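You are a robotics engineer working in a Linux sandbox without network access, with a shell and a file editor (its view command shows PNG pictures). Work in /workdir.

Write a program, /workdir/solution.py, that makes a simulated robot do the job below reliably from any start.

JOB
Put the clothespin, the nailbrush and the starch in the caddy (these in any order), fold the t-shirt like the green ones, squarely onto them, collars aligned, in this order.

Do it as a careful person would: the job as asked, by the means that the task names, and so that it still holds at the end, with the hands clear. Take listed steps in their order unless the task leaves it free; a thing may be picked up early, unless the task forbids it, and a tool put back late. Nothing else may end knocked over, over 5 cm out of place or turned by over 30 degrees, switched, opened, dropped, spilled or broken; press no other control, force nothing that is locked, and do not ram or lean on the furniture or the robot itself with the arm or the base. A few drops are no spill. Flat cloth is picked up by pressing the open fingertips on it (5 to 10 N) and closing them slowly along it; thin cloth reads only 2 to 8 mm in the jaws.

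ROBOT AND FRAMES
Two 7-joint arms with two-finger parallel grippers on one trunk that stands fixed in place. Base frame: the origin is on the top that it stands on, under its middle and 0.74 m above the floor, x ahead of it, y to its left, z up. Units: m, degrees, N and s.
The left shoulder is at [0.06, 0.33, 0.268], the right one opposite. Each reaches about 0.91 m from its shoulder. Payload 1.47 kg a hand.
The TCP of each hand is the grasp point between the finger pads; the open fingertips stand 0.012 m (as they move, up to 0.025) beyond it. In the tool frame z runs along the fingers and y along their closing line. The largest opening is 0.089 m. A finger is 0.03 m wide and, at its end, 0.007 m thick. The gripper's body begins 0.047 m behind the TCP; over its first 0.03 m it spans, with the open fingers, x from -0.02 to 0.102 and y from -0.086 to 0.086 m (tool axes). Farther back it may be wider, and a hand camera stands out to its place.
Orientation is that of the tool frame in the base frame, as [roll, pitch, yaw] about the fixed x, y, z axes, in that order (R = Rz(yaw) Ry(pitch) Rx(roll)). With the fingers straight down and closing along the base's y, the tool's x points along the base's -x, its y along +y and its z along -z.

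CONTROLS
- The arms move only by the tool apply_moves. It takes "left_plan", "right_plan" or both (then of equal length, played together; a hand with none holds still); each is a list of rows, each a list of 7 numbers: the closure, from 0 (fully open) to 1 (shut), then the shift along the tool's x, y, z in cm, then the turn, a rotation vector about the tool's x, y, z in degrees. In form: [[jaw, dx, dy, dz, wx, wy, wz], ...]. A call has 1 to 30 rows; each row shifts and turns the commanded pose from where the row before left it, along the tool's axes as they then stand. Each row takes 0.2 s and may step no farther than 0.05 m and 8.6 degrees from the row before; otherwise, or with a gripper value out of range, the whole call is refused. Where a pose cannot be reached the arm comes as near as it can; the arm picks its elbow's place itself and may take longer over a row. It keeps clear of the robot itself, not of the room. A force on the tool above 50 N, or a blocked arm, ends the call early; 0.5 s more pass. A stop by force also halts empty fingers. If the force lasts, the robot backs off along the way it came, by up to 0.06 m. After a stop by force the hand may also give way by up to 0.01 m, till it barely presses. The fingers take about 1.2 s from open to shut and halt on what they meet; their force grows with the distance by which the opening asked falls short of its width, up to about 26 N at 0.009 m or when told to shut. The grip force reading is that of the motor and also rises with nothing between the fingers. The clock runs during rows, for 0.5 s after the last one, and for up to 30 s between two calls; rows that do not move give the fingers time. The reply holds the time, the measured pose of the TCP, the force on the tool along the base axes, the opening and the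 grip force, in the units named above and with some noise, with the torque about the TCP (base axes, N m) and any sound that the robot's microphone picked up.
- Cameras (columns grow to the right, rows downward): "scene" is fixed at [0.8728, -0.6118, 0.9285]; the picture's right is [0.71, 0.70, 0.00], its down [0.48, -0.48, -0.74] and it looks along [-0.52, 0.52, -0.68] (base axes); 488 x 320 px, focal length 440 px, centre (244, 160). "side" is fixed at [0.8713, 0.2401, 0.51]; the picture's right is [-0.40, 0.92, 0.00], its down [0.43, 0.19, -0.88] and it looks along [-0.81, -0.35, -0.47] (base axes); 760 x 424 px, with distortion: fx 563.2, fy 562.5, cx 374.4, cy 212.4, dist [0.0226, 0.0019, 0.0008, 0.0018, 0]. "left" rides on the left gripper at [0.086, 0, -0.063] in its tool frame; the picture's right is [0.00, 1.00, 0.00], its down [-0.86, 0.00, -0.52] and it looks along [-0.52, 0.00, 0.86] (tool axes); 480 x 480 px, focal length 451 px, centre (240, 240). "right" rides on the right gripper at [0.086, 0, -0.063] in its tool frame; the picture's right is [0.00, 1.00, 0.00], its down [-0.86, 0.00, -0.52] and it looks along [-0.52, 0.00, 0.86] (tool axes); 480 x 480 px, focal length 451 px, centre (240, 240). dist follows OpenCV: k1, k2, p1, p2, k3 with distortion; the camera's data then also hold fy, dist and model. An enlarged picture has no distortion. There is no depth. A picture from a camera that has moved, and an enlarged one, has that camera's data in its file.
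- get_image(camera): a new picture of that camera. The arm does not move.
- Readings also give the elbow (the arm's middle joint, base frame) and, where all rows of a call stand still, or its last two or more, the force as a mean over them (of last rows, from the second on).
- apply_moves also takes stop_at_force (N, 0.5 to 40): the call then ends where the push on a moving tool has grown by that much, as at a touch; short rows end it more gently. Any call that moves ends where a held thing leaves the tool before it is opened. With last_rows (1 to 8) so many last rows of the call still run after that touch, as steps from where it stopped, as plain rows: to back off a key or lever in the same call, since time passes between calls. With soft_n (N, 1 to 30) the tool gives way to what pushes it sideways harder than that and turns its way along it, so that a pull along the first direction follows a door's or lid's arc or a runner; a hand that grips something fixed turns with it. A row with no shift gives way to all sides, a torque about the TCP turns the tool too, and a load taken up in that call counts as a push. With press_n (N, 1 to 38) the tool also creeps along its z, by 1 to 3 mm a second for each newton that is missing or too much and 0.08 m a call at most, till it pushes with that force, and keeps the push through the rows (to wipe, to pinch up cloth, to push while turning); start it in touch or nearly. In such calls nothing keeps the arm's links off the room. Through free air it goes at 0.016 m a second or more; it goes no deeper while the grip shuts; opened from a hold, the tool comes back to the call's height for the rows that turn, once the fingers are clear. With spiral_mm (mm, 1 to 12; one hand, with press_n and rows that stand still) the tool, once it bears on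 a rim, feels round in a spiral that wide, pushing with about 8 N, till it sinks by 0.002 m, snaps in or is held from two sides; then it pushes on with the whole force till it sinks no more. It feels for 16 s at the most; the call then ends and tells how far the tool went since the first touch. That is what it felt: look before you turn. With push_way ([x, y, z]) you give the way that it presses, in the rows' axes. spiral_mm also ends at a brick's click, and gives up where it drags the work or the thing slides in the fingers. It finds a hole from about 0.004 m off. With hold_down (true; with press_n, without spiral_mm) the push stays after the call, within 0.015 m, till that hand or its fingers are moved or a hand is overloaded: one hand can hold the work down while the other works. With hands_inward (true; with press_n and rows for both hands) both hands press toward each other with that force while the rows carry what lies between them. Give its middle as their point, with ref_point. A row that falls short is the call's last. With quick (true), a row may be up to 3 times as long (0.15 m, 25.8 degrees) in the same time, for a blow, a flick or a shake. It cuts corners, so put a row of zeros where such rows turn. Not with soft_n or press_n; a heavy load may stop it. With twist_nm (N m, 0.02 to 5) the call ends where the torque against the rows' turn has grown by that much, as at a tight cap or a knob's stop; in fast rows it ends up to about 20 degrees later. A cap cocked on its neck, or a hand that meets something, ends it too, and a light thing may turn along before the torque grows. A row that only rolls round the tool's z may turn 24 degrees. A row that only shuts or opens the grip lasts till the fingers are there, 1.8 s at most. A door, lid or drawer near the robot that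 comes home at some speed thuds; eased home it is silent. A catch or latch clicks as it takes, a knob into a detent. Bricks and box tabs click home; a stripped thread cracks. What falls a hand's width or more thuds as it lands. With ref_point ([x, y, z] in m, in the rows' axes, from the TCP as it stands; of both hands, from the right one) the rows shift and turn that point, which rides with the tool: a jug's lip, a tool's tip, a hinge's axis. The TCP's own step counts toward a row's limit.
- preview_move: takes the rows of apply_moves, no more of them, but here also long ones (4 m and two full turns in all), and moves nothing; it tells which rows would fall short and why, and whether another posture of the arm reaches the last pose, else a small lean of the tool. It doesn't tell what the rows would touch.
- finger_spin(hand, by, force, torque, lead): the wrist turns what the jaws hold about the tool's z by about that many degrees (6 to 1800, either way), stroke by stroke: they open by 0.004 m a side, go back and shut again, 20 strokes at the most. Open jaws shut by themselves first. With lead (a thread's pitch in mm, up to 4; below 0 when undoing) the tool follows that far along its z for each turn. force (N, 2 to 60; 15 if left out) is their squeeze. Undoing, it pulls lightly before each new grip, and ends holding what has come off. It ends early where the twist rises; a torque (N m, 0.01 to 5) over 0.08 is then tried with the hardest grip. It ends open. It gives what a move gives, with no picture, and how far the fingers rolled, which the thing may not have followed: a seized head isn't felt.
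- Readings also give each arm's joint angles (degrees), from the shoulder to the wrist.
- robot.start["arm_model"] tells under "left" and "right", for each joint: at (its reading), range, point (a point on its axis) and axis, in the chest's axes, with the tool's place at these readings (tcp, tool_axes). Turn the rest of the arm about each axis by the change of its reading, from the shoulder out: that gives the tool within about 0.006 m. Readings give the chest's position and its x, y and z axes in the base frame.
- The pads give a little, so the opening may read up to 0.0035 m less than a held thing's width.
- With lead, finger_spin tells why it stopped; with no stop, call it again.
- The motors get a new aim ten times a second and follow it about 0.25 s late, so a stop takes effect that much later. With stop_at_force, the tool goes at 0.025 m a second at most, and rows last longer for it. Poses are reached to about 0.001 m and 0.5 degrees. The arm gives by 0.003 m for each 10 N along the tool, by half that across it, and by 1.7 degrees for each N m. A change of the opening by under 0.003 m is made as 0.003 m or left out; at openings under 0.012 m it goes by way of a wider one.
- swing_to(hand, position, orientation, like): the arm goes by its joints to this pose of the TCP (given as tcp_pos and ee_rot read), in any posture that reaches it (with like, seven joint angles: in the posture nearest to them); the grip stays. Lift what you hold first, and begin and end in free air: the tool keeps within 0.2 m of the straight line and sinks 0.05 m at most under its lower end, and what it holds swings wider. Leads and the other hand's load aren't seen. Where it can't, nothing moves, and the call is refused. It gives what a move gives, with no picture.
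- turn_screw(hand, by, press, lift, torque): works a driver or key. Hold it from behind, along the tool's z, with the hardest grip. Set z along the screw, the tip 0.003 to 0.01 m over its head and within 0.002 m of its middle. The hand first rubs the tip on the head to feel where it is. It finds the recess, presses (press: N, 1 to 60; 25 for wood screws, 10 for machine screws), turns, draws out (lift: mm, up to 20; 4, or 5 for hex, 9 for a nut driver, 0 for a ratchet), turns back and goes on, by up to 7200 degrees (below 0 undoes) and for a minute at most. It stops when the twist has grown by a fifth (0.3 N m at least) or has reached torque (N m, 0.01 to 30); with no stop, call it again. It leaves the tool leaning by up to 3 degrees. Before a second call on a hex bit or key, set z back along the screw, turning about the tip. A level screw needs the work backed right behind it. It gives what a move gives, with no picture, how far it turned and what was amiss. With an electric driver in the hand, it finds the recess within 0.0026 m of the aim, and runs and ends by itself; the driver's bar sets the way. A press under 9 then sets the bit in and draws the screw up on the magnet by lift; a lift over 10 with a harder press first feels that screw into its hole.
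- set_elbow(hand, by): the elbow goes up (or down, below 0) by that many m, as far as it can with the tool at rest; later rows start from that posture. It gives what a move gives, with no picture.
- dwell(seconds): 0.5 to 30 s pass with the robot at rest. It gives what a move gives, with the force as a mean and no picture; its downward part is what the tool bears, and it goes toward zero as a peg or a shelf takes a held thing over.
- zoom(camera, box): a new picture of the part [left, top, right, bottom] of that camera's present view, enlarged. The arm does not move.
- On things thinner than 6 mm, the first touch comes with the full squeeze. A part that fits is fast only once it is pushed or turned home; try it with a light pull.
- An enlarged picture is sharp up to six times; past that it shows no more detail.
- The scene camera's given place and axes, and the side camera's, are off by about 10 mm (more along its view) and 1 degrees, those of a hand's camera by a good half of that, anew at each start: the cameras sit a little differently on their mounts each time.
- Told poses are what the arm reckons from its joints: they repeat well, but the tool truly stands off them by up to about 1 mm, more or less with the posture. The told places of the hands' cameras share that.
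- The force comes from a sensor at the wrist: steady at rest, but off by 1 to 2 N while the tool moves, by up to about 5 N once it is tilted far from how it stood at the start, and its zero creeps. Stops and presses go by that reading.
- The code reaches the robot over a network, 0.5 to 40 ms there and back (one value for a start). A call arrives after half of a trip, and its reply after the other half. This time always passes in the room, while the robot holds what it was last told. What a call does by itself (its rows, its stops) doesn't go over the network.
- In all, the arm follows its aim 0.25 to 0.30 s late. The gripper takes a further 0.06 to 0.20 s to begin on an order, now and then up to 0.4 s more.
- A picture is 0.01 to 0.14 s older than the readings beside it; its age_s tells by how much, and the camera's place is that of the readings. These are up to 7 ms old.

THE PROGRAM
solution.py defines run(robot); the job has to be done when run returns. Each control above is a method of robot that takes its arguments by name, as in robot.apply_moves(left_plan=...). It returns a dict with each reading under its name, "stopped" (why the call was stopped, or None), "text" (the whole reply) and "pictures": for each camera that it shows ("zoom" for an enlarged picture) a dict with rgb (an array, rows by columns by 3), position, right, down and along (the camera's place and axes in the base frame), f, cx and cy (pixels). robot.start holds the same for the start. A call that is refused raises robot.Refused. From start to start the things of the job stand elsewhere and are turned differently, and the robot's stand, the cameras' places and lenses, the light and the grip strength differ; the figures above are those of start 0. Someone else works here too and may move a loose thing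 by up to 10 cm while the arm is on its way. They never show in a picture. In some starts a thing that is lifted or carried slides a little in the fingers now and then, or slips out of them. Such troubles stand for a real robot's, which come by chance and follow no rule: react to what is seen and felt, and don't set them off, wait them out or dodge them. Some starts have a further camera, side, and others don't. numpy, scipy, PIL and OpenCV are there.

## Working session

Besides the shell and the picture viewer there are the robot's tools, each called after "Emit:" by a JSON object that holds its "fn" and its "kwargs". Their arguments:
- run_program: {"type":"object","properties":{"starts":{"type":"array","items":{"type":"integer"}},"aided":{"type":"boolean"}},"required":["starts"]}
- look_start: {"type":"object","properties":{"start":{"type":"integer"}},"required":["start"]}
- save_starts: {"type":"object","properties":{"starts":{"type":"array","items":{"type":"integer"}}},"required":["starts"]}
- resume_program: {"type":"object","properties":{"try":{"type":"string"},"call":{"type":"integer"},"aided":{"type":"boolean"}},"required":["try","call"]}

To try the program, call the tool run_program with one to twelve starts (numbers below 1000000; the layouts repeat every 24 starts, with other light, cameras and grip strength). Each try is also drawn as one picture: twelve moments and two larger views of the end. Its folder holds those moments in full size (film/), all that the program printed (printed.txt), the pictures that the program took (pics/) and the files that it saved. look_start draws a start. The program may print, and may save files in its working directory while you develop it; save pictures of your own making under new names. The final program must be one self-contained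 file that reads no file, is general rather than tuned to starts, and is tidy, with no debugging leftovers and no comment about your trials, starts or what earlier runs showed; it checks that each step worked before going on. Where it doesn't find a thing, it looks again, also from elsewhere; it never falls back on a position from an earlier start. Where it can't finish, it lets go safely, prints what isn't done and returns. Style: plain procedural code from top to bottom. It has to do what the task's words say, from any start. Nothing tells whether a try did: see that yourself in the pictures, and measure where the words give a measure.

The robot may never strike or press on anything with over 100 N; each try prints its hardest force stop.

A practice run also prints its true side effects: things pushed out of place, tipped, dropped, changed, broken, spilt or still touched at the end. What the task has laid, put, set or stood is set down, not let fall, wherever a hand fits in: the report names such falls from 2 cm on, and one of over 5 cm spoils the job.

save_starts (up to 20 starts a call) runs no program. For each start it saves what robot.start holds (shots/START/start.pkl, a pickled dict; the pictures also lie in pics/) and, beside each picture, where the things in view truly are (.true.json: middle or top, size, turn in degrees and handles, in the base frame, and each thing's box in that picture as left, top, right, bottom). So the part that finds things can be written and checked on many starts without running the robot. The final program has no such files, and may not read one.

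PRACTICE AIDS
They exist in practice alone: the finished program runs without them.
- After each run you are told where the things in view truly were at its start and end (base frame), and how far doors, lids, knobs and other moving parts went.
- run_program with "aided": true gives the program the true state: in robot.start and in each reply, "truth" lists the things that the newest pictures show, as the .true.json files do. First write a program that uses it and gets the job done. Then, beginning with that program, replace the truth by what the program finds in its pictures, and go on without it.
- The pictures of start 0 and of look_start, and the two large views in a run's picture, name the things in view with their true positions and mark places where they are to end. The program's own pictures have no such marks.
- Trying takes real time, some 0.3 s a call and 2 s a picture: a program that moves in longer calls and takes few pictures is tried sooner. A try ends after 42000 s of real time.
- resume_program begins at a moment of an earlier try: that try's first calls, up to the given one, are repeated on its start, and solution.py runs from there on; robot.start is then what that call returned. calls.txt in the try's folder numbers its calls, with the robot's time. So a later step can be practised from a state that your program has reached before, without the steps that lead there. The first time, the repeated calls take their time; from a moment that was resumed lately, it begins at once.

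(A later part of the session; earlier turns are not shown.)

```bash
cd /workdir && cat src/c_see.py src/e_shapes.py
```

```text
# ---------------------------------------------------------------- pictures

def table_colour(hand, colours):
    """The table's colour as this camera renders it: the commonest nearly grey one in all its pictures."""
    some = colours[::12, ::12].reshape(-1, 3)
    some = some[(np.abs(some[:, :2] - (-0.1, 0.1)).max(1) < 0.3) & (some[:, 2] > 4.2)]
    seen = state["greys"][hand] = np.vstack([state["greys"][hand], some])
    counts, reds, blues = np.histogram2d(*seen[:, :2].T, bins=24, range=((-0.4, 0.2), (-0.2, 0.4)))
    red, blue = np.unravel_index(cv2.GaussianBlur(counts, (0, 0), 1).argmax(), counts.shape)
    return np.median(seen[np.hypot(*(seen[:, :2] - (reds[red] + 0.012, blues[blue] + 0.012)).T) < 0.06], axis=0)


def colour_masks(hand, rgb):
    """Masks of the known colours, judged against the table's."""
    logs = np.log(cv2.GaussianBlur(np.float32(rgb), (0, 0), 0.8) + 2)
    colours = np.dstack([logs[..., 0] - logs[..., 1], logs[..., 2] - logs[..., 1], logs[..., 1]])
    red, blue, light = np.moveaxis(colours - table_colour(hand, colours), 2, 0)
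    masks = {
        "table": (np.hypot(red, blue) < 0.11) & (light > -0.5),
        "yellow": (blue < -0.66) & (red > 0.05) & (red < 0.6 - 0.6 * (blue + 1)) & (red < -0.6 * blue),
        "sun": (blue < -0.58) & (red > 0.7) & (red < -1.9 * blue),
        "teal": (red < -0.2) & (blue > -0.3) & (blue < -0.05),
        "pile": (red < -0.12) & (blue < -0.38),
        "caddy": (red > 0.72) & (blue > -0.5 * red) & (blue < -0.1),
        "starch": (blue + 0.6 * red > 0.075) & (red < 0.2) & (blue > 0.02),
        "starch in the shade": (blue + 0.6 * red > 0.075) & (red < 0.2) & (blue > 0.14),
        "clothespin": (red > 0.25) & (blue > -0.03 - 0.06 * red) & (light > -1.1),
        "nailbrush": (red > 0.2) & (blue < -0.22) & (blue < -0.6 * red) & (blue > -2 * red),
    }
    masks = {name: np.uint8(mask & (light > -1.9)) for name, mask in masks.items()}
    shirt = cv2.erode(masks["yellow"] | masks["sun"], np.ones((9, 9)))
    masks["nailbrush"] &= 1 - cv2.dilate(shirt, np.ones((19, 19)))  # the shirt's blurred edge has its colour
    return masks


def look(hand):
    view = dict(state["robot"].get_image(camera=hand)["pictures"][hand], hand=hand)
    view["masks"] = colour_masks(hand, view["rgb"])
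    return view


def look_down(hand, point, z):
    """A picture from straight above the point."""
    for yaw in sorted(bearing(hand, point) + np.arange(40, 321, 20), key=lambda yaw: abs(yaw - pose_now(hand)[3])):
        if in_reach(hand, eye_pose(hand, point, z, yaw)):
            travel(hand, eye_pose(hand, point, z, yaw))
            break
    return look(hand)


def camera(view, mount=None):
    """Place and axes of the view's camera, corrected for how it sits on its mount."""
    mount = state["mount"][view["hand"]] if mount is None else mount
    axes = np.array([view["right"], view["down"], view["along"]], float).T
    return np.array(view["position"]) + axes @ mount[:3], axes @ Rotation.from_rotvec(mount[3:]).as_matrix()


def pixel_rays(view, pixels):
    centre = np.array([view["cx"], view["cy"]]) - 0.5
    return np.column_stack([(pixels - centre) / view["f"], np.ones(len(pixels))])


def on_plane(view, pixels, z):
    place, axes = camera(view)
    rays = pixel_rays(view, pixels) @ axes.T
    return place[:2] + rays[:, :2] * (place[2] - z) / np.maximum(-rays[:, 2:], 0.05)


def share_of_table_round(view, contour):
    inner, outer = (cv2.drawContours(np.zeros_like(view["masks"]["table"]), [contour], 0, 1, t) for t in (9, 21))
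    cv2.drawContours(inner, [contour], 0, 1, -1)
    return view["masks"]["table"][outer > inner].sum() / max(1, (outer > inner).sum())


def outlines(view, mask, z, bridge=0.0, on_table=0.0):
    """Outlines of a mask's patches on the plane at height z, the largest first."""
    mask = cv2.medianBlur(mask, 3)
    size = 2 * int(bridge / 2 * view["f"] / (view["position"][2] - z)) + 1
    disc = cv2.getStructuringElement(cv2.MORPH_ELLIPSE, (size, size))
    contours, _ = cv2.findContours(cv2.morphologyEx(mask, cv2.MORPH_CLOSE, disc),
                                   cv2.RETR_EXTERNAL, cv2.CHAIN_APPROX_NONE)
    contours = [c for c in contours if len(c) > 30 and share_of_table_round(view, c) >= on_table]
    return sorted((on_plane(view, c[:, 0], z) for c in contours), key=area_of, reverse=True)


def find_thing(view, name, slack=0.02):
    """Middle and long axis of the patch that has this thing's colour and size, or None."""
    length, width, height = SIZE[name]
    z = height if name in ("caddy", "pile") else height / 2
    best = None
    bridges = {"clothespin": [0.004], "nailbrush": [0.016, 0.006]}.get(name, [0.016])
    masks = [mask for colour, mask in view["masks"].items() if colour.startswith(name)]
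    for outline in (found for mask in masks for gap in bridges for found in outlines(view, mask, z, gap, on_table=0.3)):
        axis = tightest_axis(outline)
        if name == "clothespin":
            hull = cv2.convexHull(np.float32(outline * 1000))
            m = cv2.moments(hull)
            axis = direction(np.degrees(np.arctan2(2 * m["mu11"], m["mu20"] - m["mu02"])) / 2)
        middle, a, b = box_along(outline, axis)
        misfit = max(abs(a - length), abs(b - width))
        if misfit < slack and area_of(outline) > 0.4 * length * width and distance(middle, MAST) > 0.1:
            best, slack = dict(middle=middle, axis=axis, outline=outline, misfit=misfit), misfit
    return best


def shirt_mask(view):
    return view["masks"]["yellow"] | view["masks"]["sun"] | view["masks"]["teal"]


def shirt_outline(view, z=0.004):
    found = outlines(view, shirt_mask(view), z, bridge=0.006)
    return found[0] if found and area_of(found[0]) > 0.004 else None


# ---------------------------------------------------------------- camera mounts

def plan_picture(view, corner, cell=0.0015, size=(800, 520)):
    """The view's fine detail as seen from above on a common grid, and the map from that grid to its pixels."""
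    place, axes = camera(view)
    lens = np.array([[view["f"], 0, view["cx"] - 0.5], [0, view["f"], view["cy"] - 0.5], [0, 0, 1]])
    grid = lens @ axes.T @ np.array([[0, cell, 0], [cell, 0, 0], np.append(corner, 0.02) - place]).T
    free = np.ones(view["rgb"].shape[:2], np.uint8)
    free[310:, :100] = free[310:, 380:] = 0
    free, grey = (cv2.warpPerspective(image, grid, size, flags=cv2.WARP_INVERSE_MAP | cv2.INTER_LINEAR)
                  for image in (free, np.log(np.float32(view["rgb"]).sum(2) + 30)))
    detail = cv2.GaussianBlur(grey, (0, 0), 0.8) - cv2.GaussianBlur(grey, (0, 0), 5)
    return detail, cv2.erode(free, np.ones((31, 31)), borderValue=0), grid


def matched_pixels(plan_a, plan_b, patch=10, search=18):
    """Pixels of the same spots in two views."""
    (a, free_a, grid_a), (b, free_b, grid_b) = plan_a, plan_b
    mask = np.pad((free_a & free_b)[30:-30, 30:-30], 30)
    corners = cv2.goodFeaturesToTrack(a, 60, 0.02, 7, mask=mask, blockSize=7)
    pairs, wide = [], patch + search
    for col, row in [] if corners is None else corners[:, 0].astype(int):
        fit = cv2.matchTemplate(b[row - wide:row + wide + 1, col - wide:col + wide + 1],
                                a[row - patch:row + patch + 1, col - patch:col + patch + 1], cv2.TM_CCOEFF_NORMED)
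        y, x = np.unravel_index(fit.argmax(), fit.shape)
        if fit[y, x] > 0.8 and 0 < min(x, y) and max(x, y) < 2 * search:
            fine = [(c - a_) / (4 * b_ - 2 * a_ - 2 * c + 1e-9) for a_, b_, c in (fit[y, x - 1:x + 2], fit[y - 1:y + 2, x])]
            pairs.append([grid_a @ [col, row, 1], grid_b @ [col + x - search + fine[0], row + y - search + fine[1], 1]])
    pairs = np.array(pairs).reshape(-1, 2, 3)
    return pairs[:, 0, :2] / pairs[:, 0, 2:], pairs[:, 1, :2] / pairs[:, 1, 2:]


def calibrate(views):
    """Find the mount errors of both hand cameras with which the rays to matched spots meet."""
    plans = [plan_picture(view, (-0.12, -0.6)) for view in views]
    matches = []
    for i, j in itertools.combinations(range(len(views)), 2):
        a, b = matched_pixels(plans[i], plans[j])
        matches.append((i, j, pixel_rays(views[i], a), pixel_rays(views[j], b)))
    usual = np.array([0.004, 0.004, 0.007, 0.009, 0.009, 0.009])

    def misses(errors):
        mounts = dict(zip(HANDS, errors.reshape(2, 6) * usual))
        cameras = [camera(view, mounts[view["hand"]]) for view in views]
        gaps = []
        for i, j, a, b in matches:
            across = np.cross(a @ cameras[i][1].T, b @ cameras[j][1].T)
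            gaps.append(across @ (cameras[i][0] - cameras[j][0]) / np.linalg.norm(across, axis=1) / 0.001)
        gaps = np.concatenate(gaps)
        return np.append(gaps / (1 + gaps ** 2) ** softness, errors)

    errors = np.zeros(12)
    for softness in (0.25, 0.4):
        errors = least_squares(misses, errors).x
    state["mount"] = dict(zip(HANDS, errors.reshape(2, 6) * usual))
    log("mount", {h: (m * [1000, 1000, 1000, 57, 57, 57]).round(1).tolist() for h, m in state["mount"].items()}, sum(len(m[2]) for m in matches))  # DEV


# ---------------------------------------------------------------- shapes of the shirt and the pile
# A frame is [x, y, angle]. A shirt's frame stands on the middle of its near end and points to the collar.

def mirrored(half):
    half = np.array(half)
    return np.vstack([half * (1, -1), half[::-1]])


FLAT = mirrored([(0, 0.156), (0.24, 0.161), (0.228, 0.2), (0.312, 0.253), (0.379, 0.135), (0.412, 0.066),
                 (0.425, 0.053), (0.414, 0.01)])
FOLDED = mirrored([(0, 0.084), (0.198, 0.092), (0.208, 0.06), (0.218, 0.05), (0.208, 0.01)])


def axes_of(frame):
    return np.array([direction(frame[2]), direction(frame[2] + 90)])


def placed(frame, points):
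    return frame[:2] + np.asarray(points) @ axes_of(frame)


def in_frame(frame, points):
    return (points - frame[:2]) @ axes_of(frame).T


def evenly(outline, step):
    """The outline, anticlockwise, as points at equal steps."""
    if cv2.contourArea(np.float32(outline), True) < 0:
        outline = outline[::-1]
    ring = np.vstack([outline, outline[:1]])
    gone = np.append(0, np.cumsum(np.linalg.norm(np.diff(ring, axis=0), axis=1)))
    return np.column_stack([np.interp(np.arange(0, gone[-1], step), gone, ring[:, k]) for k in (0, 1)])


def gaps_to(polygon, points):
    """Distances of the points from the polygon's edge."""
    edges = np.roll(polygon, -1, 0) - polygon
    offsets = points[:, None] - polygon
    share = np.clip((offsets * edges).sum(2) / ((edges ** 2).sum(1) + 1e-12), 0, 1)
    return np.linalg.norm(offsets - share[..., None] * edges, axis=2).min(1)


def depths_in(convex, points):
    """How deep the points lie in an anticlockwise convex polygon, below zero outside."""
    inward = np.array([left_of(unit(edge)) for edge in np.roll(convex, -1, 0) - convex])
    return (points @ inward.T - (convex * inward).sum(1)).min(1)


def fit_frame(outline, shape, guess):
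    """The frame near the guess in which the shape matches the outline, and the mean gap that is left."""
    points, frame = evenly(outline, 0.006), np.array(guess, float)
    for softness in (0.02, 0.004):
        frame = least_squares(lambda f: gaps_to(shape, in_frame(f, points)), frame, loss="cauchy",
                              f_scale=softness, x_scale=(0.01, 0.01, 3)).x
    return frame, gaps_to(shape, in_frame(frame, points)).mean()


def folded_frame(outline):
    """The frame of a folded shirt, told by the collar's two tips."""
    middle, axis = box_along(outline, tightest_axis(outline))[0], angle_of(tightest_axis(outline))
    guesses = [(*(middle - 0.109 * direction(turn)), turn) for turn in axis + np.arange(0, 360, 90)]
    return np.array(min(guesses, key=lambda guess: fit_frame(outline, FOLDED, guess)[1]))


def covered_share(outline, frame, along, across):
    """How much of a rectangle in the frame lies within the outline."""
    spots = placed(frame, list(itertools.product(np.linspace(*along, 14), np.linspace(*across, 14))))
    return np.mean([depth_in(outline, spot) > 0 for spot in spots])


def last_inside(outline, point, way):
    """Where the line from a point within the outline leaves it."""
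    while depth_in(outline, point) > 0:
        point = point + 0.001 * way
    return point


def neck_of(outline, frame):
    """The point midway between the collar's two tips, or None where they do not show."""
    local = in_frame(frame, outline)
    tips = [local[np.argmax(local @ (1, 0.3 * side) - (np.abs(local[:, 1]) > 0.095))] for side in (1, -1)]
    return placed(frame, np.mean(tips, axis=0)) if 0.08 < distance(*tips) < 0.112 else None


def toward(frame, neck):
    """The frame turned so that it points at the neck."""
    return frame if neck is None else np.append(frame[:2], angle_of(neck - frame[:2]))


def on_near_end(outline, frame):
    """The frame moved to the middle of the outline's near end."""
    inside = placed(frame, (in_frame(frame, outline)[:, 0].min() + 0.05, 0))
    ahead, left = axes_of(frame)
    middle = (last_inside(outline, inside, left) + last_inside(outline, inside, -left)) / 2
    ends = [last_inside(outline, middle + across * left, -ahead) for across in (-0.055, -0.03, 0.03, 0.055)]
    return np.append(np.mean(ends, axis=0), frame[2])


def inward_at(outline, tip):
    """The direction from a corner into the cloth, and the share of a small disc round it that is cloth."""
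    disc = [radius * direction(turn) for radius in (0.012, 0.019, 0.025) for turn in range(0, 360, 6)]
    cloth = [step for step in disc if depth_in(outline, tip + step) > 0]
    return unit(np.sum(cloth, axis=0) if cloth else outline.mean(0) - tip), len(cloth) / len(disc)


def stitch_scores(view, points):
    """For points of an outline, a millimetre apart, how dark a line of stitches runs 12 mm inside it."""
    ahead = np.roll(points, -12, 0) - np.roll(points, 12, 0)
    inward = ahead[:, ::-1] * (-1, 1) / np.linalg.norm(ahead, axis=1)[:, None]
    band = points + np.arange(0, 0.02, 0.001)[:, None, None] * inward
    place, axes = camera(view)
    rays = (np.dstack([band, np.full(band.shape[:2], 0.004)]) - place) @ axes
    pixels = np.float32(rays[..., :2] / rays[..., 2:] * view["f"] + (view["cx"] - 0.5, view["cy"] - 0.5))
    light = cv2.remap(np.log(np.float32(view["rgb"][..., 1]) + 5), pixels, None, cv2.INTER_CUBIC)
    light = uniform_filter1d(light, 50, axis=1, mode="wrap")
    return np.max([np.minimum(light[k - 5:k - 3].mean(0), light[k + 4:k + 6].mean(0)) - light[k - 1:k + 2].mean(0)
                   for k in range(9, 14)], axis=0)


def stitched_edges(view, outline):
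    """The outline's runs without a sharp turn, anticlockwise, as (start, end, length, stitch score)."""
    points = evenly(gaussian_filter1d(outline, 1.5, axis=0, mode="wrap"), 0.001)
    scores, edges = stitch_scores(view, points), []
    corners = cv2.approxPolyDP(np.float32(points * 1000), 4, True)[:, 0] / 1000
    corners = sorted(np.linalg.norm(points - corner, axis=1).argmin() for corner in corners)
    for first, last in itertools.permutations(corners, 2):
        run = np.arange(first, last + len(points) * (last < first) + 1) % len(points)
        if 70 < len(run) < 335 and len(run) < 1150 * distance(points[first], points[last]):
            slopes = np.unwrap(angle_of((points[run[20:]] - points[run[:-20]]).T), period=360)
            if np.abs(slopes[20:] - slopes[:-20]).max() < 28 and np.ptp(slopes) < 50:
                edges.append((points[first], points[last], len(run) / 1000, np.median(scores[run][20:-20])))
    return edges


def find_hem(view, outline):
    """The two ends of the hem where it is a part of the outline, or None."""
    hems = [(a, b) for a, b, length, score in stitched_edges(view, outline)
            if length > 0.25 and score > (0.018 if 0.295 < length < 0.325 else 0.03)]
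    return max(hems, key=lambda ends: distance(*ends), default=None)


def free_corners(view, outline, favourite=None):
    """The outline's corners, first those that are sharp, belong to a cuff and lie near the right arm or a favourite."""
    cuff_ends = [end for a, b, length, score in stitched_edges(view, outline)
                 if length < 0.125 and 0.035 < score < 0.115 for end in (a, b)]
    corners = cv2.convexHull(cv2.approxPolyDP(np.float32(outline * 1000), 4, True))[:, 0] / 1000
    goal, cuff_bonus = (SHOULDER[RIGHT], 0.15) if favourite is None else (favourite, 0.4)
    return sorted(corners, key=lambda corner: inward_at(outline, corner)[1] + 0.8 * distance(corner, goal)
                  - cuff_bonus * any(distance(corner, end) < 0.012 for end in cuff_ends))


def shows_print(view):
    return bool([found for found in outlines(view, view["masks"]["teal"], 0.004)
                 if area_of(found) > 0.002 and depth_in(shirt_outline(view), found.mean(0)) > 0])


# ---------------------------------------------------------------- room to work in

def table_outline(views):
    patches = [outlines(view, cv2.erode(view["masks"]["table"], np.ones((5, 5))), 0.0) for view in views]
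    points = np.vstack([patch for found in patches for patch in found if area_of(patch) > 0.02])
    return cv2.approxPolyDP(cv2.convexHull(np.float32(points * 1000)), 3, True)[:, 0] / 1000


def footprint(thing, name):
    corners = np.array([(1, 1), (-1, 1), (-1, -1), (1, -1)]) * SIZE[name][:2] / 2
    return placed(np.append(thing["middle"], angle_of(thing["axis"])), corners)


def robot_footprints():
    ring = np.array([direction(turn) for turn in range(0, 360, 20)])
    return [MAST + 0.05 * ring, *(base + 0.065 * ring for base in SHOULDER.values())]


def plan_room():
    """Where the spread shirt lies best, and the shift of the caddy that makes room for it."""
    table, bases = state["table"], np.array([SHOULDER[LEFT], SHOULDER[RIGHT]])
    fixed = [footprint(state["pile"], "pile"), *robot_footprints()]
    rim, caddy_rim = evenly(FLAT, 0.02), evenly(footprint(state["caddy"], "caddy"), 0.03)
    swept_area = np.vstack([rim, rim + (0.06, 0), *(rim[::3] * (1, share) for share in (0.2, 0.45, 0.7))])

    def faults(plan):
        caddy = footprint(state["caddy"], "caddy") + plan[3:]
        cloth, swept = placed(plan, rim), placed(plan, swept_area)
        hem = placed(plan, [(0.012, across) for across in (0.14, 0.06, -0.06, -0.14)])
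        cuffs = placed(plan, [(0.3, 0.25), (0.3, -0.25)])
        return np.maximum(0, np.concatenate([
            depths_in(caddy, swept) + 0.03,
            0.1 * (depths_in(caddy, swept) + 0.075),
            *(depths_in(obstacle, swept) + 0.02 for obstacle in fixed),
            *(3 * (depths_in(obstacle, caddy_rim + plan[3:]) + 0.025) for obstacle in fixed),
            3 * (0.015 - depths_in(table, caddy)),
            0.5 * (0.015 - depths_in(table, cloth)),
            3 * (0.03 - depths_in(table, np.vstack([hem, cuffs]))),
            4 * (0.13 - np.linalg.norm(hem - MAST, axis=1)),
            0.1 * (0.17 - np.linalg.norm(hem - MAST, axis=1)),
            2 * (0.16 - np.linalg.norm(hem[[0, -1]] - bases, axis=1)),
            [0.007 * abs(plan[2]), 0.15 * abs(plan[1]), 0.015 * np.linalg.norm(plan[3:])]]))

    fits = [least_squares(faults, (0.13, 0.01, 1, *shift), x_scale=(0.01, 0.01, 3, 0.01, 0.01), max_nfev=40)
            for shift in ((0, -0.01), (-0.05, -0.12), (0, -0.25))]
    plan = min(fits, key=lambda fit: fit.cost).x
    return plan[:3], plan[3:]
```

```bash
cd /workdir && cat src/d_items.py
```

```text
# ---------------------------------------------------------------- the three things and the caddy

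# Each thing's place in the caddy (along and across it), the side of it that the jaws span,
# and how far from its middle it is taken.
SLOTS = {
    "nailbrush": ((-0.027, -0.026), 0.030, 0.015),
    "clothespin": ((-0.024, 0.028), 0.022, 0.015),
    "starch": ((0.045, 0.0), 0.066, 0.0),
}
LOOKOUTS = [(0.38, -0.15), (0.38, -0.45), (0.42, 0.05)]
PILE_LOOKOUTS = [(0.33, 0.3), (0.25, 0.58), (-0.05, 0.58)]


def look_from(point):
    travel(RIGHT, eye_pose(RIGHT, point, 0.58, 270))
    return look(RIGHT)


def search(name, near):
    """Look for a thing from above, first from the lookout nearest to a point."""
    for point in sorted(LOOKOUTS, key=lambda lookout: distance(lookout, near)):
        found = find_thing(look_from(point), name, slack=0.016)
        if found:
            return found
    return None


def slot_in(caddy, name):
    """The thing's place in the caddy and the hand's yaw there, with the camera away from the shoulder."""
    outward = caddy["axis"] * np.sign(caddy["axis"] @ (caddy["middle"] - SHOULDER[RIGHT]))
    along, across = SLOTS[name][0]
    point = caddy["middle"] + along * outward + across * left_of(outward)
    return point, wound(RIGHT, point, angle_of(-outward))


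def grip_pose(name, middle, yaw, z, opening, tilt):
    point = middle - SLOTS[name][2] * direction(yaw)
    return pose_at(RIGHT, point, z + 0.015 * np.sin(np.radians(tilt)), yaw, opening, tilt * direction(yaw))


def holds(name):
    return opening_of(RIGHT) > SLOTS[name][1] - 0.012


def nudge(name, middle):
    """Draw a thing that leaves no room for the fingers away from the caddy, with the fingertips on its top."""
    top = changed(pose_now(RIGHT), opening=0)
    top[:3] = *middle, SIZE[name][2] + TIP
    move({RIGHT: changed(pose_now(RIGHT), 0.04)}, {RIGHT: changed(top, 0.06)})
    move({RIGHT: changed(top, 0.01)})
    move({RIGHT: changed(top, -0.006)}, stop_at_force=3)
    move({RIGHT: changed(pose_now(RIGHT), shift=0.03 * unit(middle - state["caddy"]["middle"]))}, step=0.008, press_n=3)


def pick(name, thing, tilt):
    """Take the thing, looking at it again on the way down. True if it is in the hand."""
    span = SLOTS[name][1]
    wide = span + 0.02
    for z in (0.16, 0.06, 0.06, 0.06):
        yaw = angle_of(thing["axis"]) + (90 if name == "starch" else 0)
        yaw += half_turns(RIGHT, [(thing["middle"], yaw)])
        aim = thing["middle"]
        move({RIGHT: pose_at(RIGHT, aim, z, yaw, wide)}, step=0.12)
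        thing = find_thing(look(RIGHT), name, slack=0.028)
        if thing is None:
            return False
        if z < 0.1 and distance(thing["middle"], aim) < 0.006:
            break
    yaw += (angle_of(thing["axis"]) + (90 if name == "starch" else 0) - yaw + 90) % 180 - 90
    log("pick", name, thing["middle"].round(4), round(angle_of(thing["axis"]), 1), truth(name))  # DEV
    low = grip_pose(name, thing["middle"], yaw, 0.003 if span < 0.05 else 0.0, wide, tilt)
    move({RIGHT: changed(low, 0.035)})
    if move({RIGHT: low}, stop_at_force=8):
        move({RIGHT: changed(low, opening=span - 0.005 if name == "starch" else 0)})
    else:
        nudge(name, thing["middle"])
    move({RIGHT: changed(pose_now(RIGHT), 0.1)})
    return state["opening"][RIGHT] < wide and holds(name)


def set_in(name, caddy, tilt):
    """Lower the held thing into the caddy until it stands, and let go. True if it was set down there."""
    point, yaw = slot_in(caddy, name)
    shut = state["opening"][RIGHT]
    floor = 0.004 + (0.003 if SLOTS[name][1] < 0.05 else 0.0)
    for shift in ((0, 0), (0.01, 0), (-0.01, 0), (0, 0.01), (0, -0.01), None):
        aim = caddy["middle"] if shift is None else point + shift[0] * direction(yaw) + shift[1] * direction(yaw + 90)
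        low = grip_pose(name, aim, yaw, floor - 0.001, shut, tilt)
        if tips_now(RIGHT)[2] > 0.08:
            move({RIGHT: changed(low, 0.1)})
        move({RIGHT: changed(low, 0.052)})
        if not holds(name):
            return False
        move({RIGHT: low}, stop_at_force=5)
        if pose_now(RIGHT)[2] < low[2] + 0.013 or shift is None:
            break
        move({RIGHT: changed(pose_now(RIGHT), 0.02)})
    here = changed(pose_now(RIGHT), opening=opening_of(RIGHT) + 0.008)
    move({RIGHT: here}, {RIGHT: here}, {RIGHT: changed(here, 0.1)})
    return True


def look_at_caddy(near=None):
    """Find the caddy again, and name the things that do not show in it."""
    for point in (state["caddy"]["middle"] if near is None else near, *LOOKOUTS):
        view = look_from((max(point[0], 0.33), point[1]))
        caddy = find_thing(view, "caddy")
        if caddy:
            state["caddy"] = caddy
            inside = {name: sum(area_of(patch) for patch in outlines(view, view["masks"][name], 0.025, 0.008)
                                if depth_in(footprint(caddy, "caddy"), patch.mean(0)) > 0.008) for name in SLOTS}
            log("inside", {name: round(inside[name] / SIZE[name][0] / SIZE[name][1], 2) for name in SLOTS})  # DEV
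            return [name for name in SLOTS if inside[name] < 0.15 * SIZE[name][0] * SIZE[name][1]]
    raise NotDone("the caddy is not to be seen")


def fill_caddy():
    """Put in the things that lie on the table. Gives the names of those that did not get there."""
    failed = []
    for name in SLOTS:
        for _ in range(5):
            look_at_caddy()
            thing = search(name, state["caddy"]["middle"] + (0.1, 0))
            tilt = 15 if distance(state["caddy"]["middle"], SHOULDER[RIGHT]) < 0.24 else 0
            if thing and pick(name, thing, tilt) and set_in(name, state["caddy"], tilt):
                break
        else:
            failed.append(name)
    return failed


def slide_caddy(target):
    """Take the caddy by the rim of a wall and slide it over the table to the target."""
    for _ in range(4):
        caddy = state["caddy"]
        shift = target - caddy["middle"]
        if np.linalg.norm(shift) < 0.012:
            return
        walls = [(caddy["middle"] + side * (size / 2 - 0.002) * axis, axis) for side in (1, -1)
                 for size, axis in zip(SIZE["caddy"], (caddy["axis"], left_of(caddy["axis"])))]
        point, across = max(walls, key=lambda wall: min(distance(wall[0] + k * shift, SHOULDER[RIGHT]) for k in (0, 1)))
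        yaw = angle_of(across) + 90
        yaw += half_turns(RIGHT, [(point, yaw), (point + shift, yaw)])
        low = pinch_pose(RIGHT, point, 0.033, yaw, 0.03)
        travel(RIGHT, changed(low, 0.1))
        move({RIGHT: changed(low, 0.02)})
        if move({RIGHT: low}, stop_at_force=5):
            move({RIGHT: changed(low, opening=0)})
            move({RIGHT: changed(low, 0.001, 0, shift)}, step=0.015)
        here = changed(pose_now(RIGHT), opening=0.024)
        move({RIGHT: here}, {RIGHT: changed(here, 0.1)})
        look_at_caddy(target)
        log("slid", target.round(3), state["caddy"]["middle"].round(3), truth("caddy"))  # DEV
    raise NotDone("the caddy does not slide to its place")


def look_at_pile(points):
    """Find the pile from above one of the points, and its frame from right above it."""
    for point in points:
        pile = find_thing(look_down(LEFT, point, 0.5), "pile", slack=0.035)
        if pile and distance(pile["middle"], point) > 0.04:
            pile = find_thing(look_down(LEFT, pile["middle"], 0.5), "pile", slack=0.035)
        if pile:
            state["pile"] = dict(pile, frame=folded_frame(pile["outline"]))
            log("pile", state["pile"]["frame"].round(3), pile["middle"].round(3), round(pile["misfit"], 3), truth("folded green t-shirt"))  # DEV
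            return
    raise NotDone("the pile is not to be seen")


def survey():
    """Look over the table with both hand cameras, calibrate them, and find the caddy and the pile."""
    move({LEFT: eye_pose(LEFT, (0.38, 0.55), 0.58, 90), RIGHT: eye_pose(RIGHT, (0.38, -0.15), 0.58, 270)}, step=0.12)
    views = [look(LEFT), look(RIGHT)]
    move({LEFT: eye_pose(LEFT, (0.36, 0.15), 0.6, 90), RIGHT: eye_pose(RIGHT, (0.38, -0.45), 0.58, 270)}, step=0.12)
    views += [look(LEFT), look(RIGHT)]
    heaps = [outline for outline in (shirt_outline(view, 0.02) for view in views) if outline is not None]
    heap = max(heaps, key=area_of).mean(0) if heaps else (0, 0)
    spots = {LEFT: np.array([max(heap[0], 0.33), max(heap[1], 0.1)]), RIGHT: np.array([0.38, min(heap[1] - 0.3, -0.2)])}
    for yaw in (90, 180, 270):
        move({hand: pose_at(hand, spot - 0.08 * direction(yaw), 0.26, wound(hand, spot, yaw), MAX_OPENING)
              for hand, spot in spots.items()}, step=0.12)
        views += [look(LEFT), look(RIGHT)]
    calibrate(views)
    state["table"] = table_outline(views[:4])
    caddies, piles = ([found for found in (find_thing(view, name, 0.035) for view in views[:4]) if found]
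                      for name in ("caddy", "pile"))
    state["caddy"] = min(caddies, key=lambda found: found["misfit"], default=dict(middle=np.array(LOOKOUTS[0])))
    look_at_pile([pile["middle"] for pile in piles] + PILE_LOOKOUTS)
    park(LEFT)
```

```bash
cd /workdir && cat src/f_cloth.py
```

```text
# ---------------------------------------------------------------- handling cloth

JAWS = 0.034  # the opening for a pinch
INSET = 0.014  # a pinch's middle lies this far inside the cloth's edge


def holding(hand):
    return state["opening"][hand] == 0 and opening_of(hand) > 0.0005


def clear_of_things(point):
    """True where the fingers have room beside the caddy, the pile and the robot."""
    obstacles = [footprint(state["caddy"], "caddy"), footprint(state["pile"], "pile"), *robot_footprints()]
    return all(depth_in(obstacle, point) < -0.03 for obstacle in obstacles)


def pinch(poses, force=6):
    """Come down on the cloth from above, press the open fingertips on it and close them."""
    tips = [pose[:3] + TIP * fingers_of(pose) for pose in poses.values()]
    if not all(tip[2] > 0.045 or clear_of_things(tip) for tip in tips):
        raise NotDone("there is no room for the fingers")
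    for hand in sorted(HANDS, key=lambda hand: hand in poses):
        if hand in poses:
            travel(hand, changed(poses[hand], 0.11))
        elif not holding(hand):
            park(hand)
    carry(poses)
    plans = {hand + "_plan": [[1 - pose[6] / MAX_OPENING] + [0] * 6] * 2 + [[1] + [0] * 6] for hand, pose in poses.items()}
    state["readings"] = state["robot"].apply_moves(**plans, press_n=force)
    state["opening"].update({hand: 0 for hand in poses})
    report(state["readings"], list(poses), 3)  # DEV
    if not all(map(holding, poses)):
        release(poses)
        raise NotDone("a pinch missed the cloth")


def release(hands, shift=(0, 0)):
    """Open the fingers a little and draw them back out of the cloth."""
    if not hands:
        return
    opened = {hand: changed(pose_now(hand), opening=max(0.026, opening_of(hand) + 0.018)) for hand in hands}
    back = {hand: changed(pose, 0.03, shift=shift - 0.03 * fingers_of(pose)[:2])
            for hand, pose in opened.items()}
    move(opened, back, {hand: changed(pose, 0.08) for hand, pose in back.items()})


def put_down():
    """Lower what cloth the hands hold onto the working place, and let go."""
    hands = [hand for hand in HANDS if holding(hand)]
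    for hand in HANDS:
        if hand not in hands:
            move({hand: changed(pose_now(hand), 0.06, max(0.026, state["opening"][hand]))})
            park(hand)
    if hands and max(tips_now(hand)[2] for hand in hands) > 0.04:
        for along, across, z in ((0.3, 0.04, 0.45), (0.2, -0.1 if len(hands) == 1 else 0.02, 0.06)):
            shift = placed(state["work"], (along, across)) - np.mean([tips_now(hand)[:2] for hand in hands], axis=0)
            move({hand: pose_at(hand, tips_now(hand)[:2] + shift, z, pose_now(hand)[3], 0, pose_now(hand)[4:6])
                  for hand in hands})
    release(hands)


def fetch_shirt(outline):
    """Bring the shirt to the working place with the left hand, from the pile or from wherever it lies."""
    spots = [(corner + outline.mean(0)) / 2 for corner in evenly(outline, 0.02)]
    point = max(spots, key=lambda spot: depth_in(outline, spot))
    try:
        pinch({LEFT: pinch_pose(LEFT, point, 0.075, wound(LEFT, point, 240), 0.05)})
        carry({LEFT: pose_at(LEFT, point, 0.45, pose_now(LEFT)[3], 0)}, step=0.07)
    except NotDone as mishap:
        log("NOTDONE", mishap)  # DEV
        pass
    put_down()


def abreast(frame, along, z, span, lean=0):
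    """Poses of both shut hands side by side across a frame, their cameras turned inward."""
    apart = np.clip(250 * (0.25 - span), 0, 20)
    return {hand: pose_at(hand, placed(frame, (along, side * span / 2)), z, frame[2] + 180 - 90 * side, 0,
                          (lean, -side * apart) @ axes_of(frame))
            for hand, side in zip(HANDS, (1, -1))}


def tension():
    pull = np.subtract(state["readings"]["right_ft_force"], state["readings"]["left_ft_force"])
    return pull @ unit(tips_now(LEFT) - tips_now(RIGHT)) / 2


def stretch(frame, along, z, span, most):
    """Part the hands until the cloth between them is taut. Gives the span at which it just is."""
    slack = tension()
    while span < most:
        span = min(span + 0.03, most)
        carry(abreast(frame, along, z, span))
        if tension() > slack + 0.9:
            return span - 0.015
    return span


def overview():
    """A view from high above the working place, and the shirt's outline in it."""
    work = state["work"]
    if tips_now(LEFT)[0] > tips_now(RIGHT)[0] + 0.1:
        travel(LEFT, changed(pose_now(LEFT), shift=(0, max(0, 0.25 - tips_now(LEFT)[1]))))
    park(RIGHT)
    for across in (0.03, 0.3, -0.1):
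        travel(LEFT, eye_pose(LEFT, placed(work, (0.24, across)), 0.66, work[2] + 90))
        view = look(LEFT)
        t = truth(); log("truth", t and (t["own_corners"], t["neck"], t["lies_open"], t["top_z"]))  # DEV
        if shirt_outline(view) is not None:
            return view, shirt_outline(view)
    raise NotDone("the t-shirt is not to be seen")


# ---------------------------------------------------------------- spreading the shirt

def trailing_cuff(view, low, way):
    """Where to pinch the end of a hanging shirt that trails on the table: the cuff lies on the print's side."""
    outline, across = shirt_outline(view), -left_of(way)
    if outline is None or ((outline - low) @ way).max() < 0.03:
        raise NotDone("no end of the shirt trails on the table")
    tail, bias = evenly(outline, 0.002), 0.6
    marks = [patch for colour in ("teal", "sun") for patch in outlines(view, view["masks"][colour], 0.004)
             if depth_in(outline, patch.mean(0)) > -0.005]
    if marks:
        mark = np.average([patch.mean(0) for patch in marks], axis=0, weights=list(map(area_of, marks)))
        sides = (tail - mark)[np.abs((tail - mark) @ way) < 0.006] @ across
        bias = -1.3 if sides.min() + sides.max() > 0.02 else bias
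    tail = tail[(tail - low) @ way > 0.8 * min(0.1, ((tail - low) @ way).max())]
    tip = tail[np.argmax(tail @ (way + bias * across))]
    t = truth(); log("tail", tip.round(3), bias, t and t["own_corners"])  # DEV
    return tip + 0.016 * inward_at(outline, tip)[0]


def lay_by_ends(outline, corner):
    """Hang the shirt by a corner, take its other end too, stretch it and lay it down: that bares the hem."""
    work, inward = state["work"], inward_at(outline, corner)[0]
    point = corner + 0.016 * inward
    pinch({RIGHT: pinch_pose(RIGHT, point, 0.01, wound(RIGHT, point, angle_of(-inward)), JAWS)})
    top, middle, low = placed(work, [(0.26, 0.13), (0.255, 0.05), (0.245, -0.13)])
    way, yaw = unit(top - low), work[2] + 270
    carry({RIGHT: changed(pose_now(RIGHT), 0.15)}, {RIGHT: pose_at(RIGHT, top, 0.54, yaw, 0)}, step=0.1)
    carry({RIGHT: pose_at(RIGHT, middle, 0.43, yaw, 0)},
          {RIGHT: pose_at(RIGHT, low, 0.24, yaw, 0, 15 * way), LEFT: eye_pose(LEFT, top - 0.04 * way, 0.5, work[2] + 90)})
    point = trailing_cuff(look(LEFT), low, way)
    short = max(0, 0.17 - distance(point, low))
    carry({RIGHT: pose_at(RIGHT, low - short * way, 0.24 - short, yaw, 0, 25 * way)})
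    pinch({LEFT: pinch_pose(LEFT, point, 0.008, angle_of(point - low + 0.1 * way), JAWS)})
    carry({LEFT: changed(pose_now(LEFT), 0.12, shift=0.04 * way)}, abreast(work, 0.39, 0.38, 0.31), step=0.08)
    span = stretch(work, 0.39, 0.38, 0.31, 0.5)
    log("span", span)  # DEV
    carry(*(abreast(work, along, z, min(span, most)) for along, z, most in
            ((0.33, 0.29, 0.5), (0.19, 0.17, 0.37), (0.08, 0.07, 0.32), (0.035, 0.016, 0.28))))
    release(HANDS)


def lay_by_hem(start, end):
    """Hang the shirt by the hem's corners and draw it onto the table toward the robot, the collar trailing."""
    work, along = state["work"], unit(end - start)
    ends = [start + 0.018 * along + 0.012 * left_of(along), end - 0.018 * along + 0.012 * left_of(along)]
    right, left = sorted(ends, key=lambda point: in_frame(work, point)[1])
    span = distance(left, right)
    taken = np.append((left + right) / 2, (angle_of(left - right) + 90 - work[2]) % 360 - 180 + work[2])
    apart = np.clip(250 * (0.25 - span), 0, 20)
    pinch({LEFT: pinch_pose(LEFT, left, 0.006, taken[2] + 90, JAWS, -apart),
           RIGHT: pinch_pose(RIGHT, right, 0.006, taken[2] + 270, JAWS, -apart)})
    hung = np.append(placed(work, (0.555, 0)), work[2])
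    carry(*(abreast(taken + (hung - taken) * share, 0, z, span)
            for share, z in ((0, 0.08), (0.25, 0.24), (0.6, 0.4), (1, 0.46))), step=0.07)
    if span < 0.262:
        span = stretch(hung, 0, 0.46, span, 0.278)
    carry(*(abreast(work, along, z, span, lean) for along, z, lean in
            ((0.505, 0.37, 0), (0.338, 0.22, 0), (0.15, 0.08, 5), (0.06, 0.03, 10), (0.02, 0.014, 10))))
    release(HANDS, -0.012 * direction(work[2]))


def flat_frame(outline):
    """The shirt's frame if its body lies spread out at the working place, else None, and whether all of it does."""
    frame, gap = fit_frame(outline, FLAT, state["work"])
    body = covered_share(outline, frame, (0.035, 0.35), (-0.135, 0.135))
    collar = covered_share(outline, frame, (0.35, 0.39), (-0.07, 0.07))
    shoulders = min(covered_share(outline, frame, (0.28, 0.345), (0.11 * side, 0.165 * side)) for side in (1, -1))
    log("flat", frame.round(3), "work", state["work"].round(3), "gap", round(gap, 4), "body", round(body, 2), "collar", round(collar, 2), "shoulders", round(shoulders, 2), neck_of(outline, frame))  # DEV
    if distance(frame, state["work"]) > 0.06 or abs(frame[2] - state["work"][2]) > 15 or body < 0.92 or collar < 0.7:
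        return None, False
    neck = neck_of(outline, frame)
    return toward(on_near_end(outline, frame), neck), neck is not None and body > 0.97 and shoulders > 0.85


def corner_to_hang_by(view, outline, failures, face_up_frame):
    """The corner for the right hand, or None. After failures it is also tried with the shirt's other end."""
    if face_up_frame is not None:
        return min(outline, key=lambda point: distance(point, placed(face_up_frame, FLAT[13])))
    favourite = placed(state["work"], (0.03, 0.16)) if failures % 3 == 2 else None
    corners = [corner for corner in free_corners(view, outline, favourite)
               if clear_of_things(corner) and distance(corner, SHOULDER[RIGHT]) < 0.71]
    return corners[failures // 3 % len(corners)] if corners else None


def spread_shirt():
    """Lay the shirt out flat and face down at the working place. Gives its frame and outline."""
    end_lays = hem_lays = 0
    for attempt in range(12):
        tag(f"o{attempt}")  # DEV
        view, outline = overview()
        frame, all_out = flat_frame(outline)
        face_up = frame is not None and shows_print(view)
        if all_out and not face_up:
            return frame, outline
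        if time.time() - state["t0"] > V["limit"]: raise SystemExit  # DEV
        hem = None
        if attempt and hem_lays < 2 and not face_up:
            hem = find_hem(view, outline)
            if hem is None and frame is not None:
                hem = [last_inside(outline, placed(frame, (0.06, 0.13 * side)), direction(frame[2] + 180 - 25 * side))
                       for side in (1, -1)]
        try:
            if hem is not None:
                tag(f"hem{attempt}")  # DEV
                end_lays, hem_lays = 0, hem_lays + 1
                lay_by_hem(*hem)
            else:
                tag(f"ends{attempt}")  # DEV
                corner = corner_to_hang_by(view, outline, end_lays, frame if face_up else None)
                end_lays, hem_lays = end_lays + 1, 0
                if corner is None:
                    fetch_shirt(outline)
                else:
                    lay_by_ends(outline, corner)
        except NotDone as mishap:
            log("NOTDONE", mishap)  # DEV
            put_down()
    raise NotDone("the t-shirt does not come to lie flat")


# ---------------------------------------------------------------- folding

def fold_over(poses, landings, end_height, turns=(0, 0)):
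    """Pinch the cloth with the hands in these poses and carry it on arcs to their landing points."""
    try:
        pinch(poses)
        legs = [{} for _ in range(7)]
        for hand, turn in zip(poses, turns):
            point, pose = tips_now(hand)[:2], pose_now(hand)
            way, radius = unit(landings[hand] - point), distance(point, landings[hand]) / 2
            for leg, share in zip(legs, np.linspace(0, 1, 8)[1:]):
                z = 0.008 + (end_height - 0.008) * share + 0.72 * radius * np.sin(np.pi * share)
                leg[hand] = pose_at(hand, point + radius * (1 - np.cos(np.pi * share)) * way, z, pose[3] + turn * share,
                                    0, pose[4:6] - share * (25 + pose[4:6] @ way) * way)
        carry(*legs)
    except NotDone as mishap:
        log("NOTDONE", mishap)  # DEV
        pass
    release([hand for hand in poses if state["opening"][hand] == 0])


def fold_side(outline, frame, side):
    """Fold a side of the face-down shirt in, farther at the hem, whose flap will give. Gives the new outline."""
    far, near = HANDS[::side]
    for _ in range(4):
        local = in_frame(frame, outline) * (1, side)
        sleeve = local[np.argmax(local[:, 1] - (local[:, 0] < 0.22))]
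        hem = in_frame(frame, last_inside(outline, placed(frame, (0.05, 0)), side * axes_of(frame)[1])) * (1, side)
        crease = 0.098 - 0.003 * side - np.clip(0.17 * (0.245 - sleeve[1]), 0, 0.009)
        arcs = {near: (hem - (0, INSET), (0.06, 2 * V["hem"] - hem[1] + INSET)),
                far: (sleeve - (0, 0.017), (sleeve[0], 2 * crease - sleeve[1] + 0.017))}
        log("side", side, "hem", hem.round(3), "sleeve", sleeve.round(3), "crease", round(crease, 3))  # DEV
        arcs = {hand: placed(frame, np.array(arc) * (1, side)) for hand, arc in arcs.items() if arc[0][1] > 0.103}
        if not arcs:
            return outline
        fold_over({hand: pinch_pose(hand, arc[0], 0.006, frame[2] + 180, JAWS) for hand, arc in arcs.items()},
                  {hand: arc[1] for hand, arc in arcs.items()}, 0.016)
        outline = overview()[1]
        if covered_share(outline, frame, (0.04, 0.36), (-0.055, 0.055)) < 0.95:
            raise NotDone("the t-shirt has slipped out of shape")
        local = in_frame(toward(frame, neck_of(outline, frame)), evenly(outline, 0.002))  # DEV
        bins = [local[np.abs(local[:, 0] - s) < 0.02, 1] for s in np.arange(0.03, 0.4, 0.04)]  # DEV
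        log("strip", toward(frame, neck_of(outline, frame)).round(3), "s", local[:, 0].min().round(3), local[:, 0].max().round(3), [(int(b.min() * 1000), int(b.max() * 1000)) for b in bins if len(b)])  # DEV
    raise NotDone("a side of the t-shirt does not stay folded in")


def fold_across(outline, frame):
    """Fold the hem's end of the strip over toward the collar. Gives the outline that it then has."""
    for _ in range(3):
        local, poses, landings = in_frame(frame, outline), {}, {}
        for hand, side in zip(HANDS, (1, -1)):
            inward = direction(-45 * side)
            point = local[np.argmin(local @ inward)] + 0.019 * inward
            poses[hand] = pinch_pose(hand, placed(frame, point), 0.008, frame[2] + 180 + 52 * side, JAWS, 15)
            landings[hand] = placed(frame, (2 * (local[:, 0].max() - 0.245) - point[0], point[1]))
            log("corner", point.round(3))  # DEV
        fold_over(poses, landings, 0.022, (35, -35))
        outline = shirt_outline(overview()[0], 0.01)
        _, length, width = box_along(outline, direction(frame[2]))
        log("bundle", round(length, 3), round(width, 3), round(area_of(outline) / length / width, 3))  # DEV
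        if length < 0.38:
            break
    if not (0.2 < length < 0.24 and 0.165 < width < 0.205 and area_of(outline) > 0.82 * length * width):
        raise NotDone("the folded t-shirt is not of the pile's size")
    return outline


def fold_shirt():
    """Spread and fold the shirt at the working place. Gives its frame, on the spine, and its outline."""
    frame, outline = spread_shirt()
    for side in (1, -1):
        tag(f"side{(3 - side) // 2}")  # DEV
        outline = fold_side(outline, frame, side)
        neck = neck_of(outline, frame)
        if neck is None:
            raise NotDone("the collar does not show")
        frame = toward(frame, neck)
    tag("cross")  # DEV
    frame = toward(on_near_end(outline, frame), neck)
    outline = fold_across(outline, frame)
    return toward(on_near_end(outline, frame), neck), outline
```

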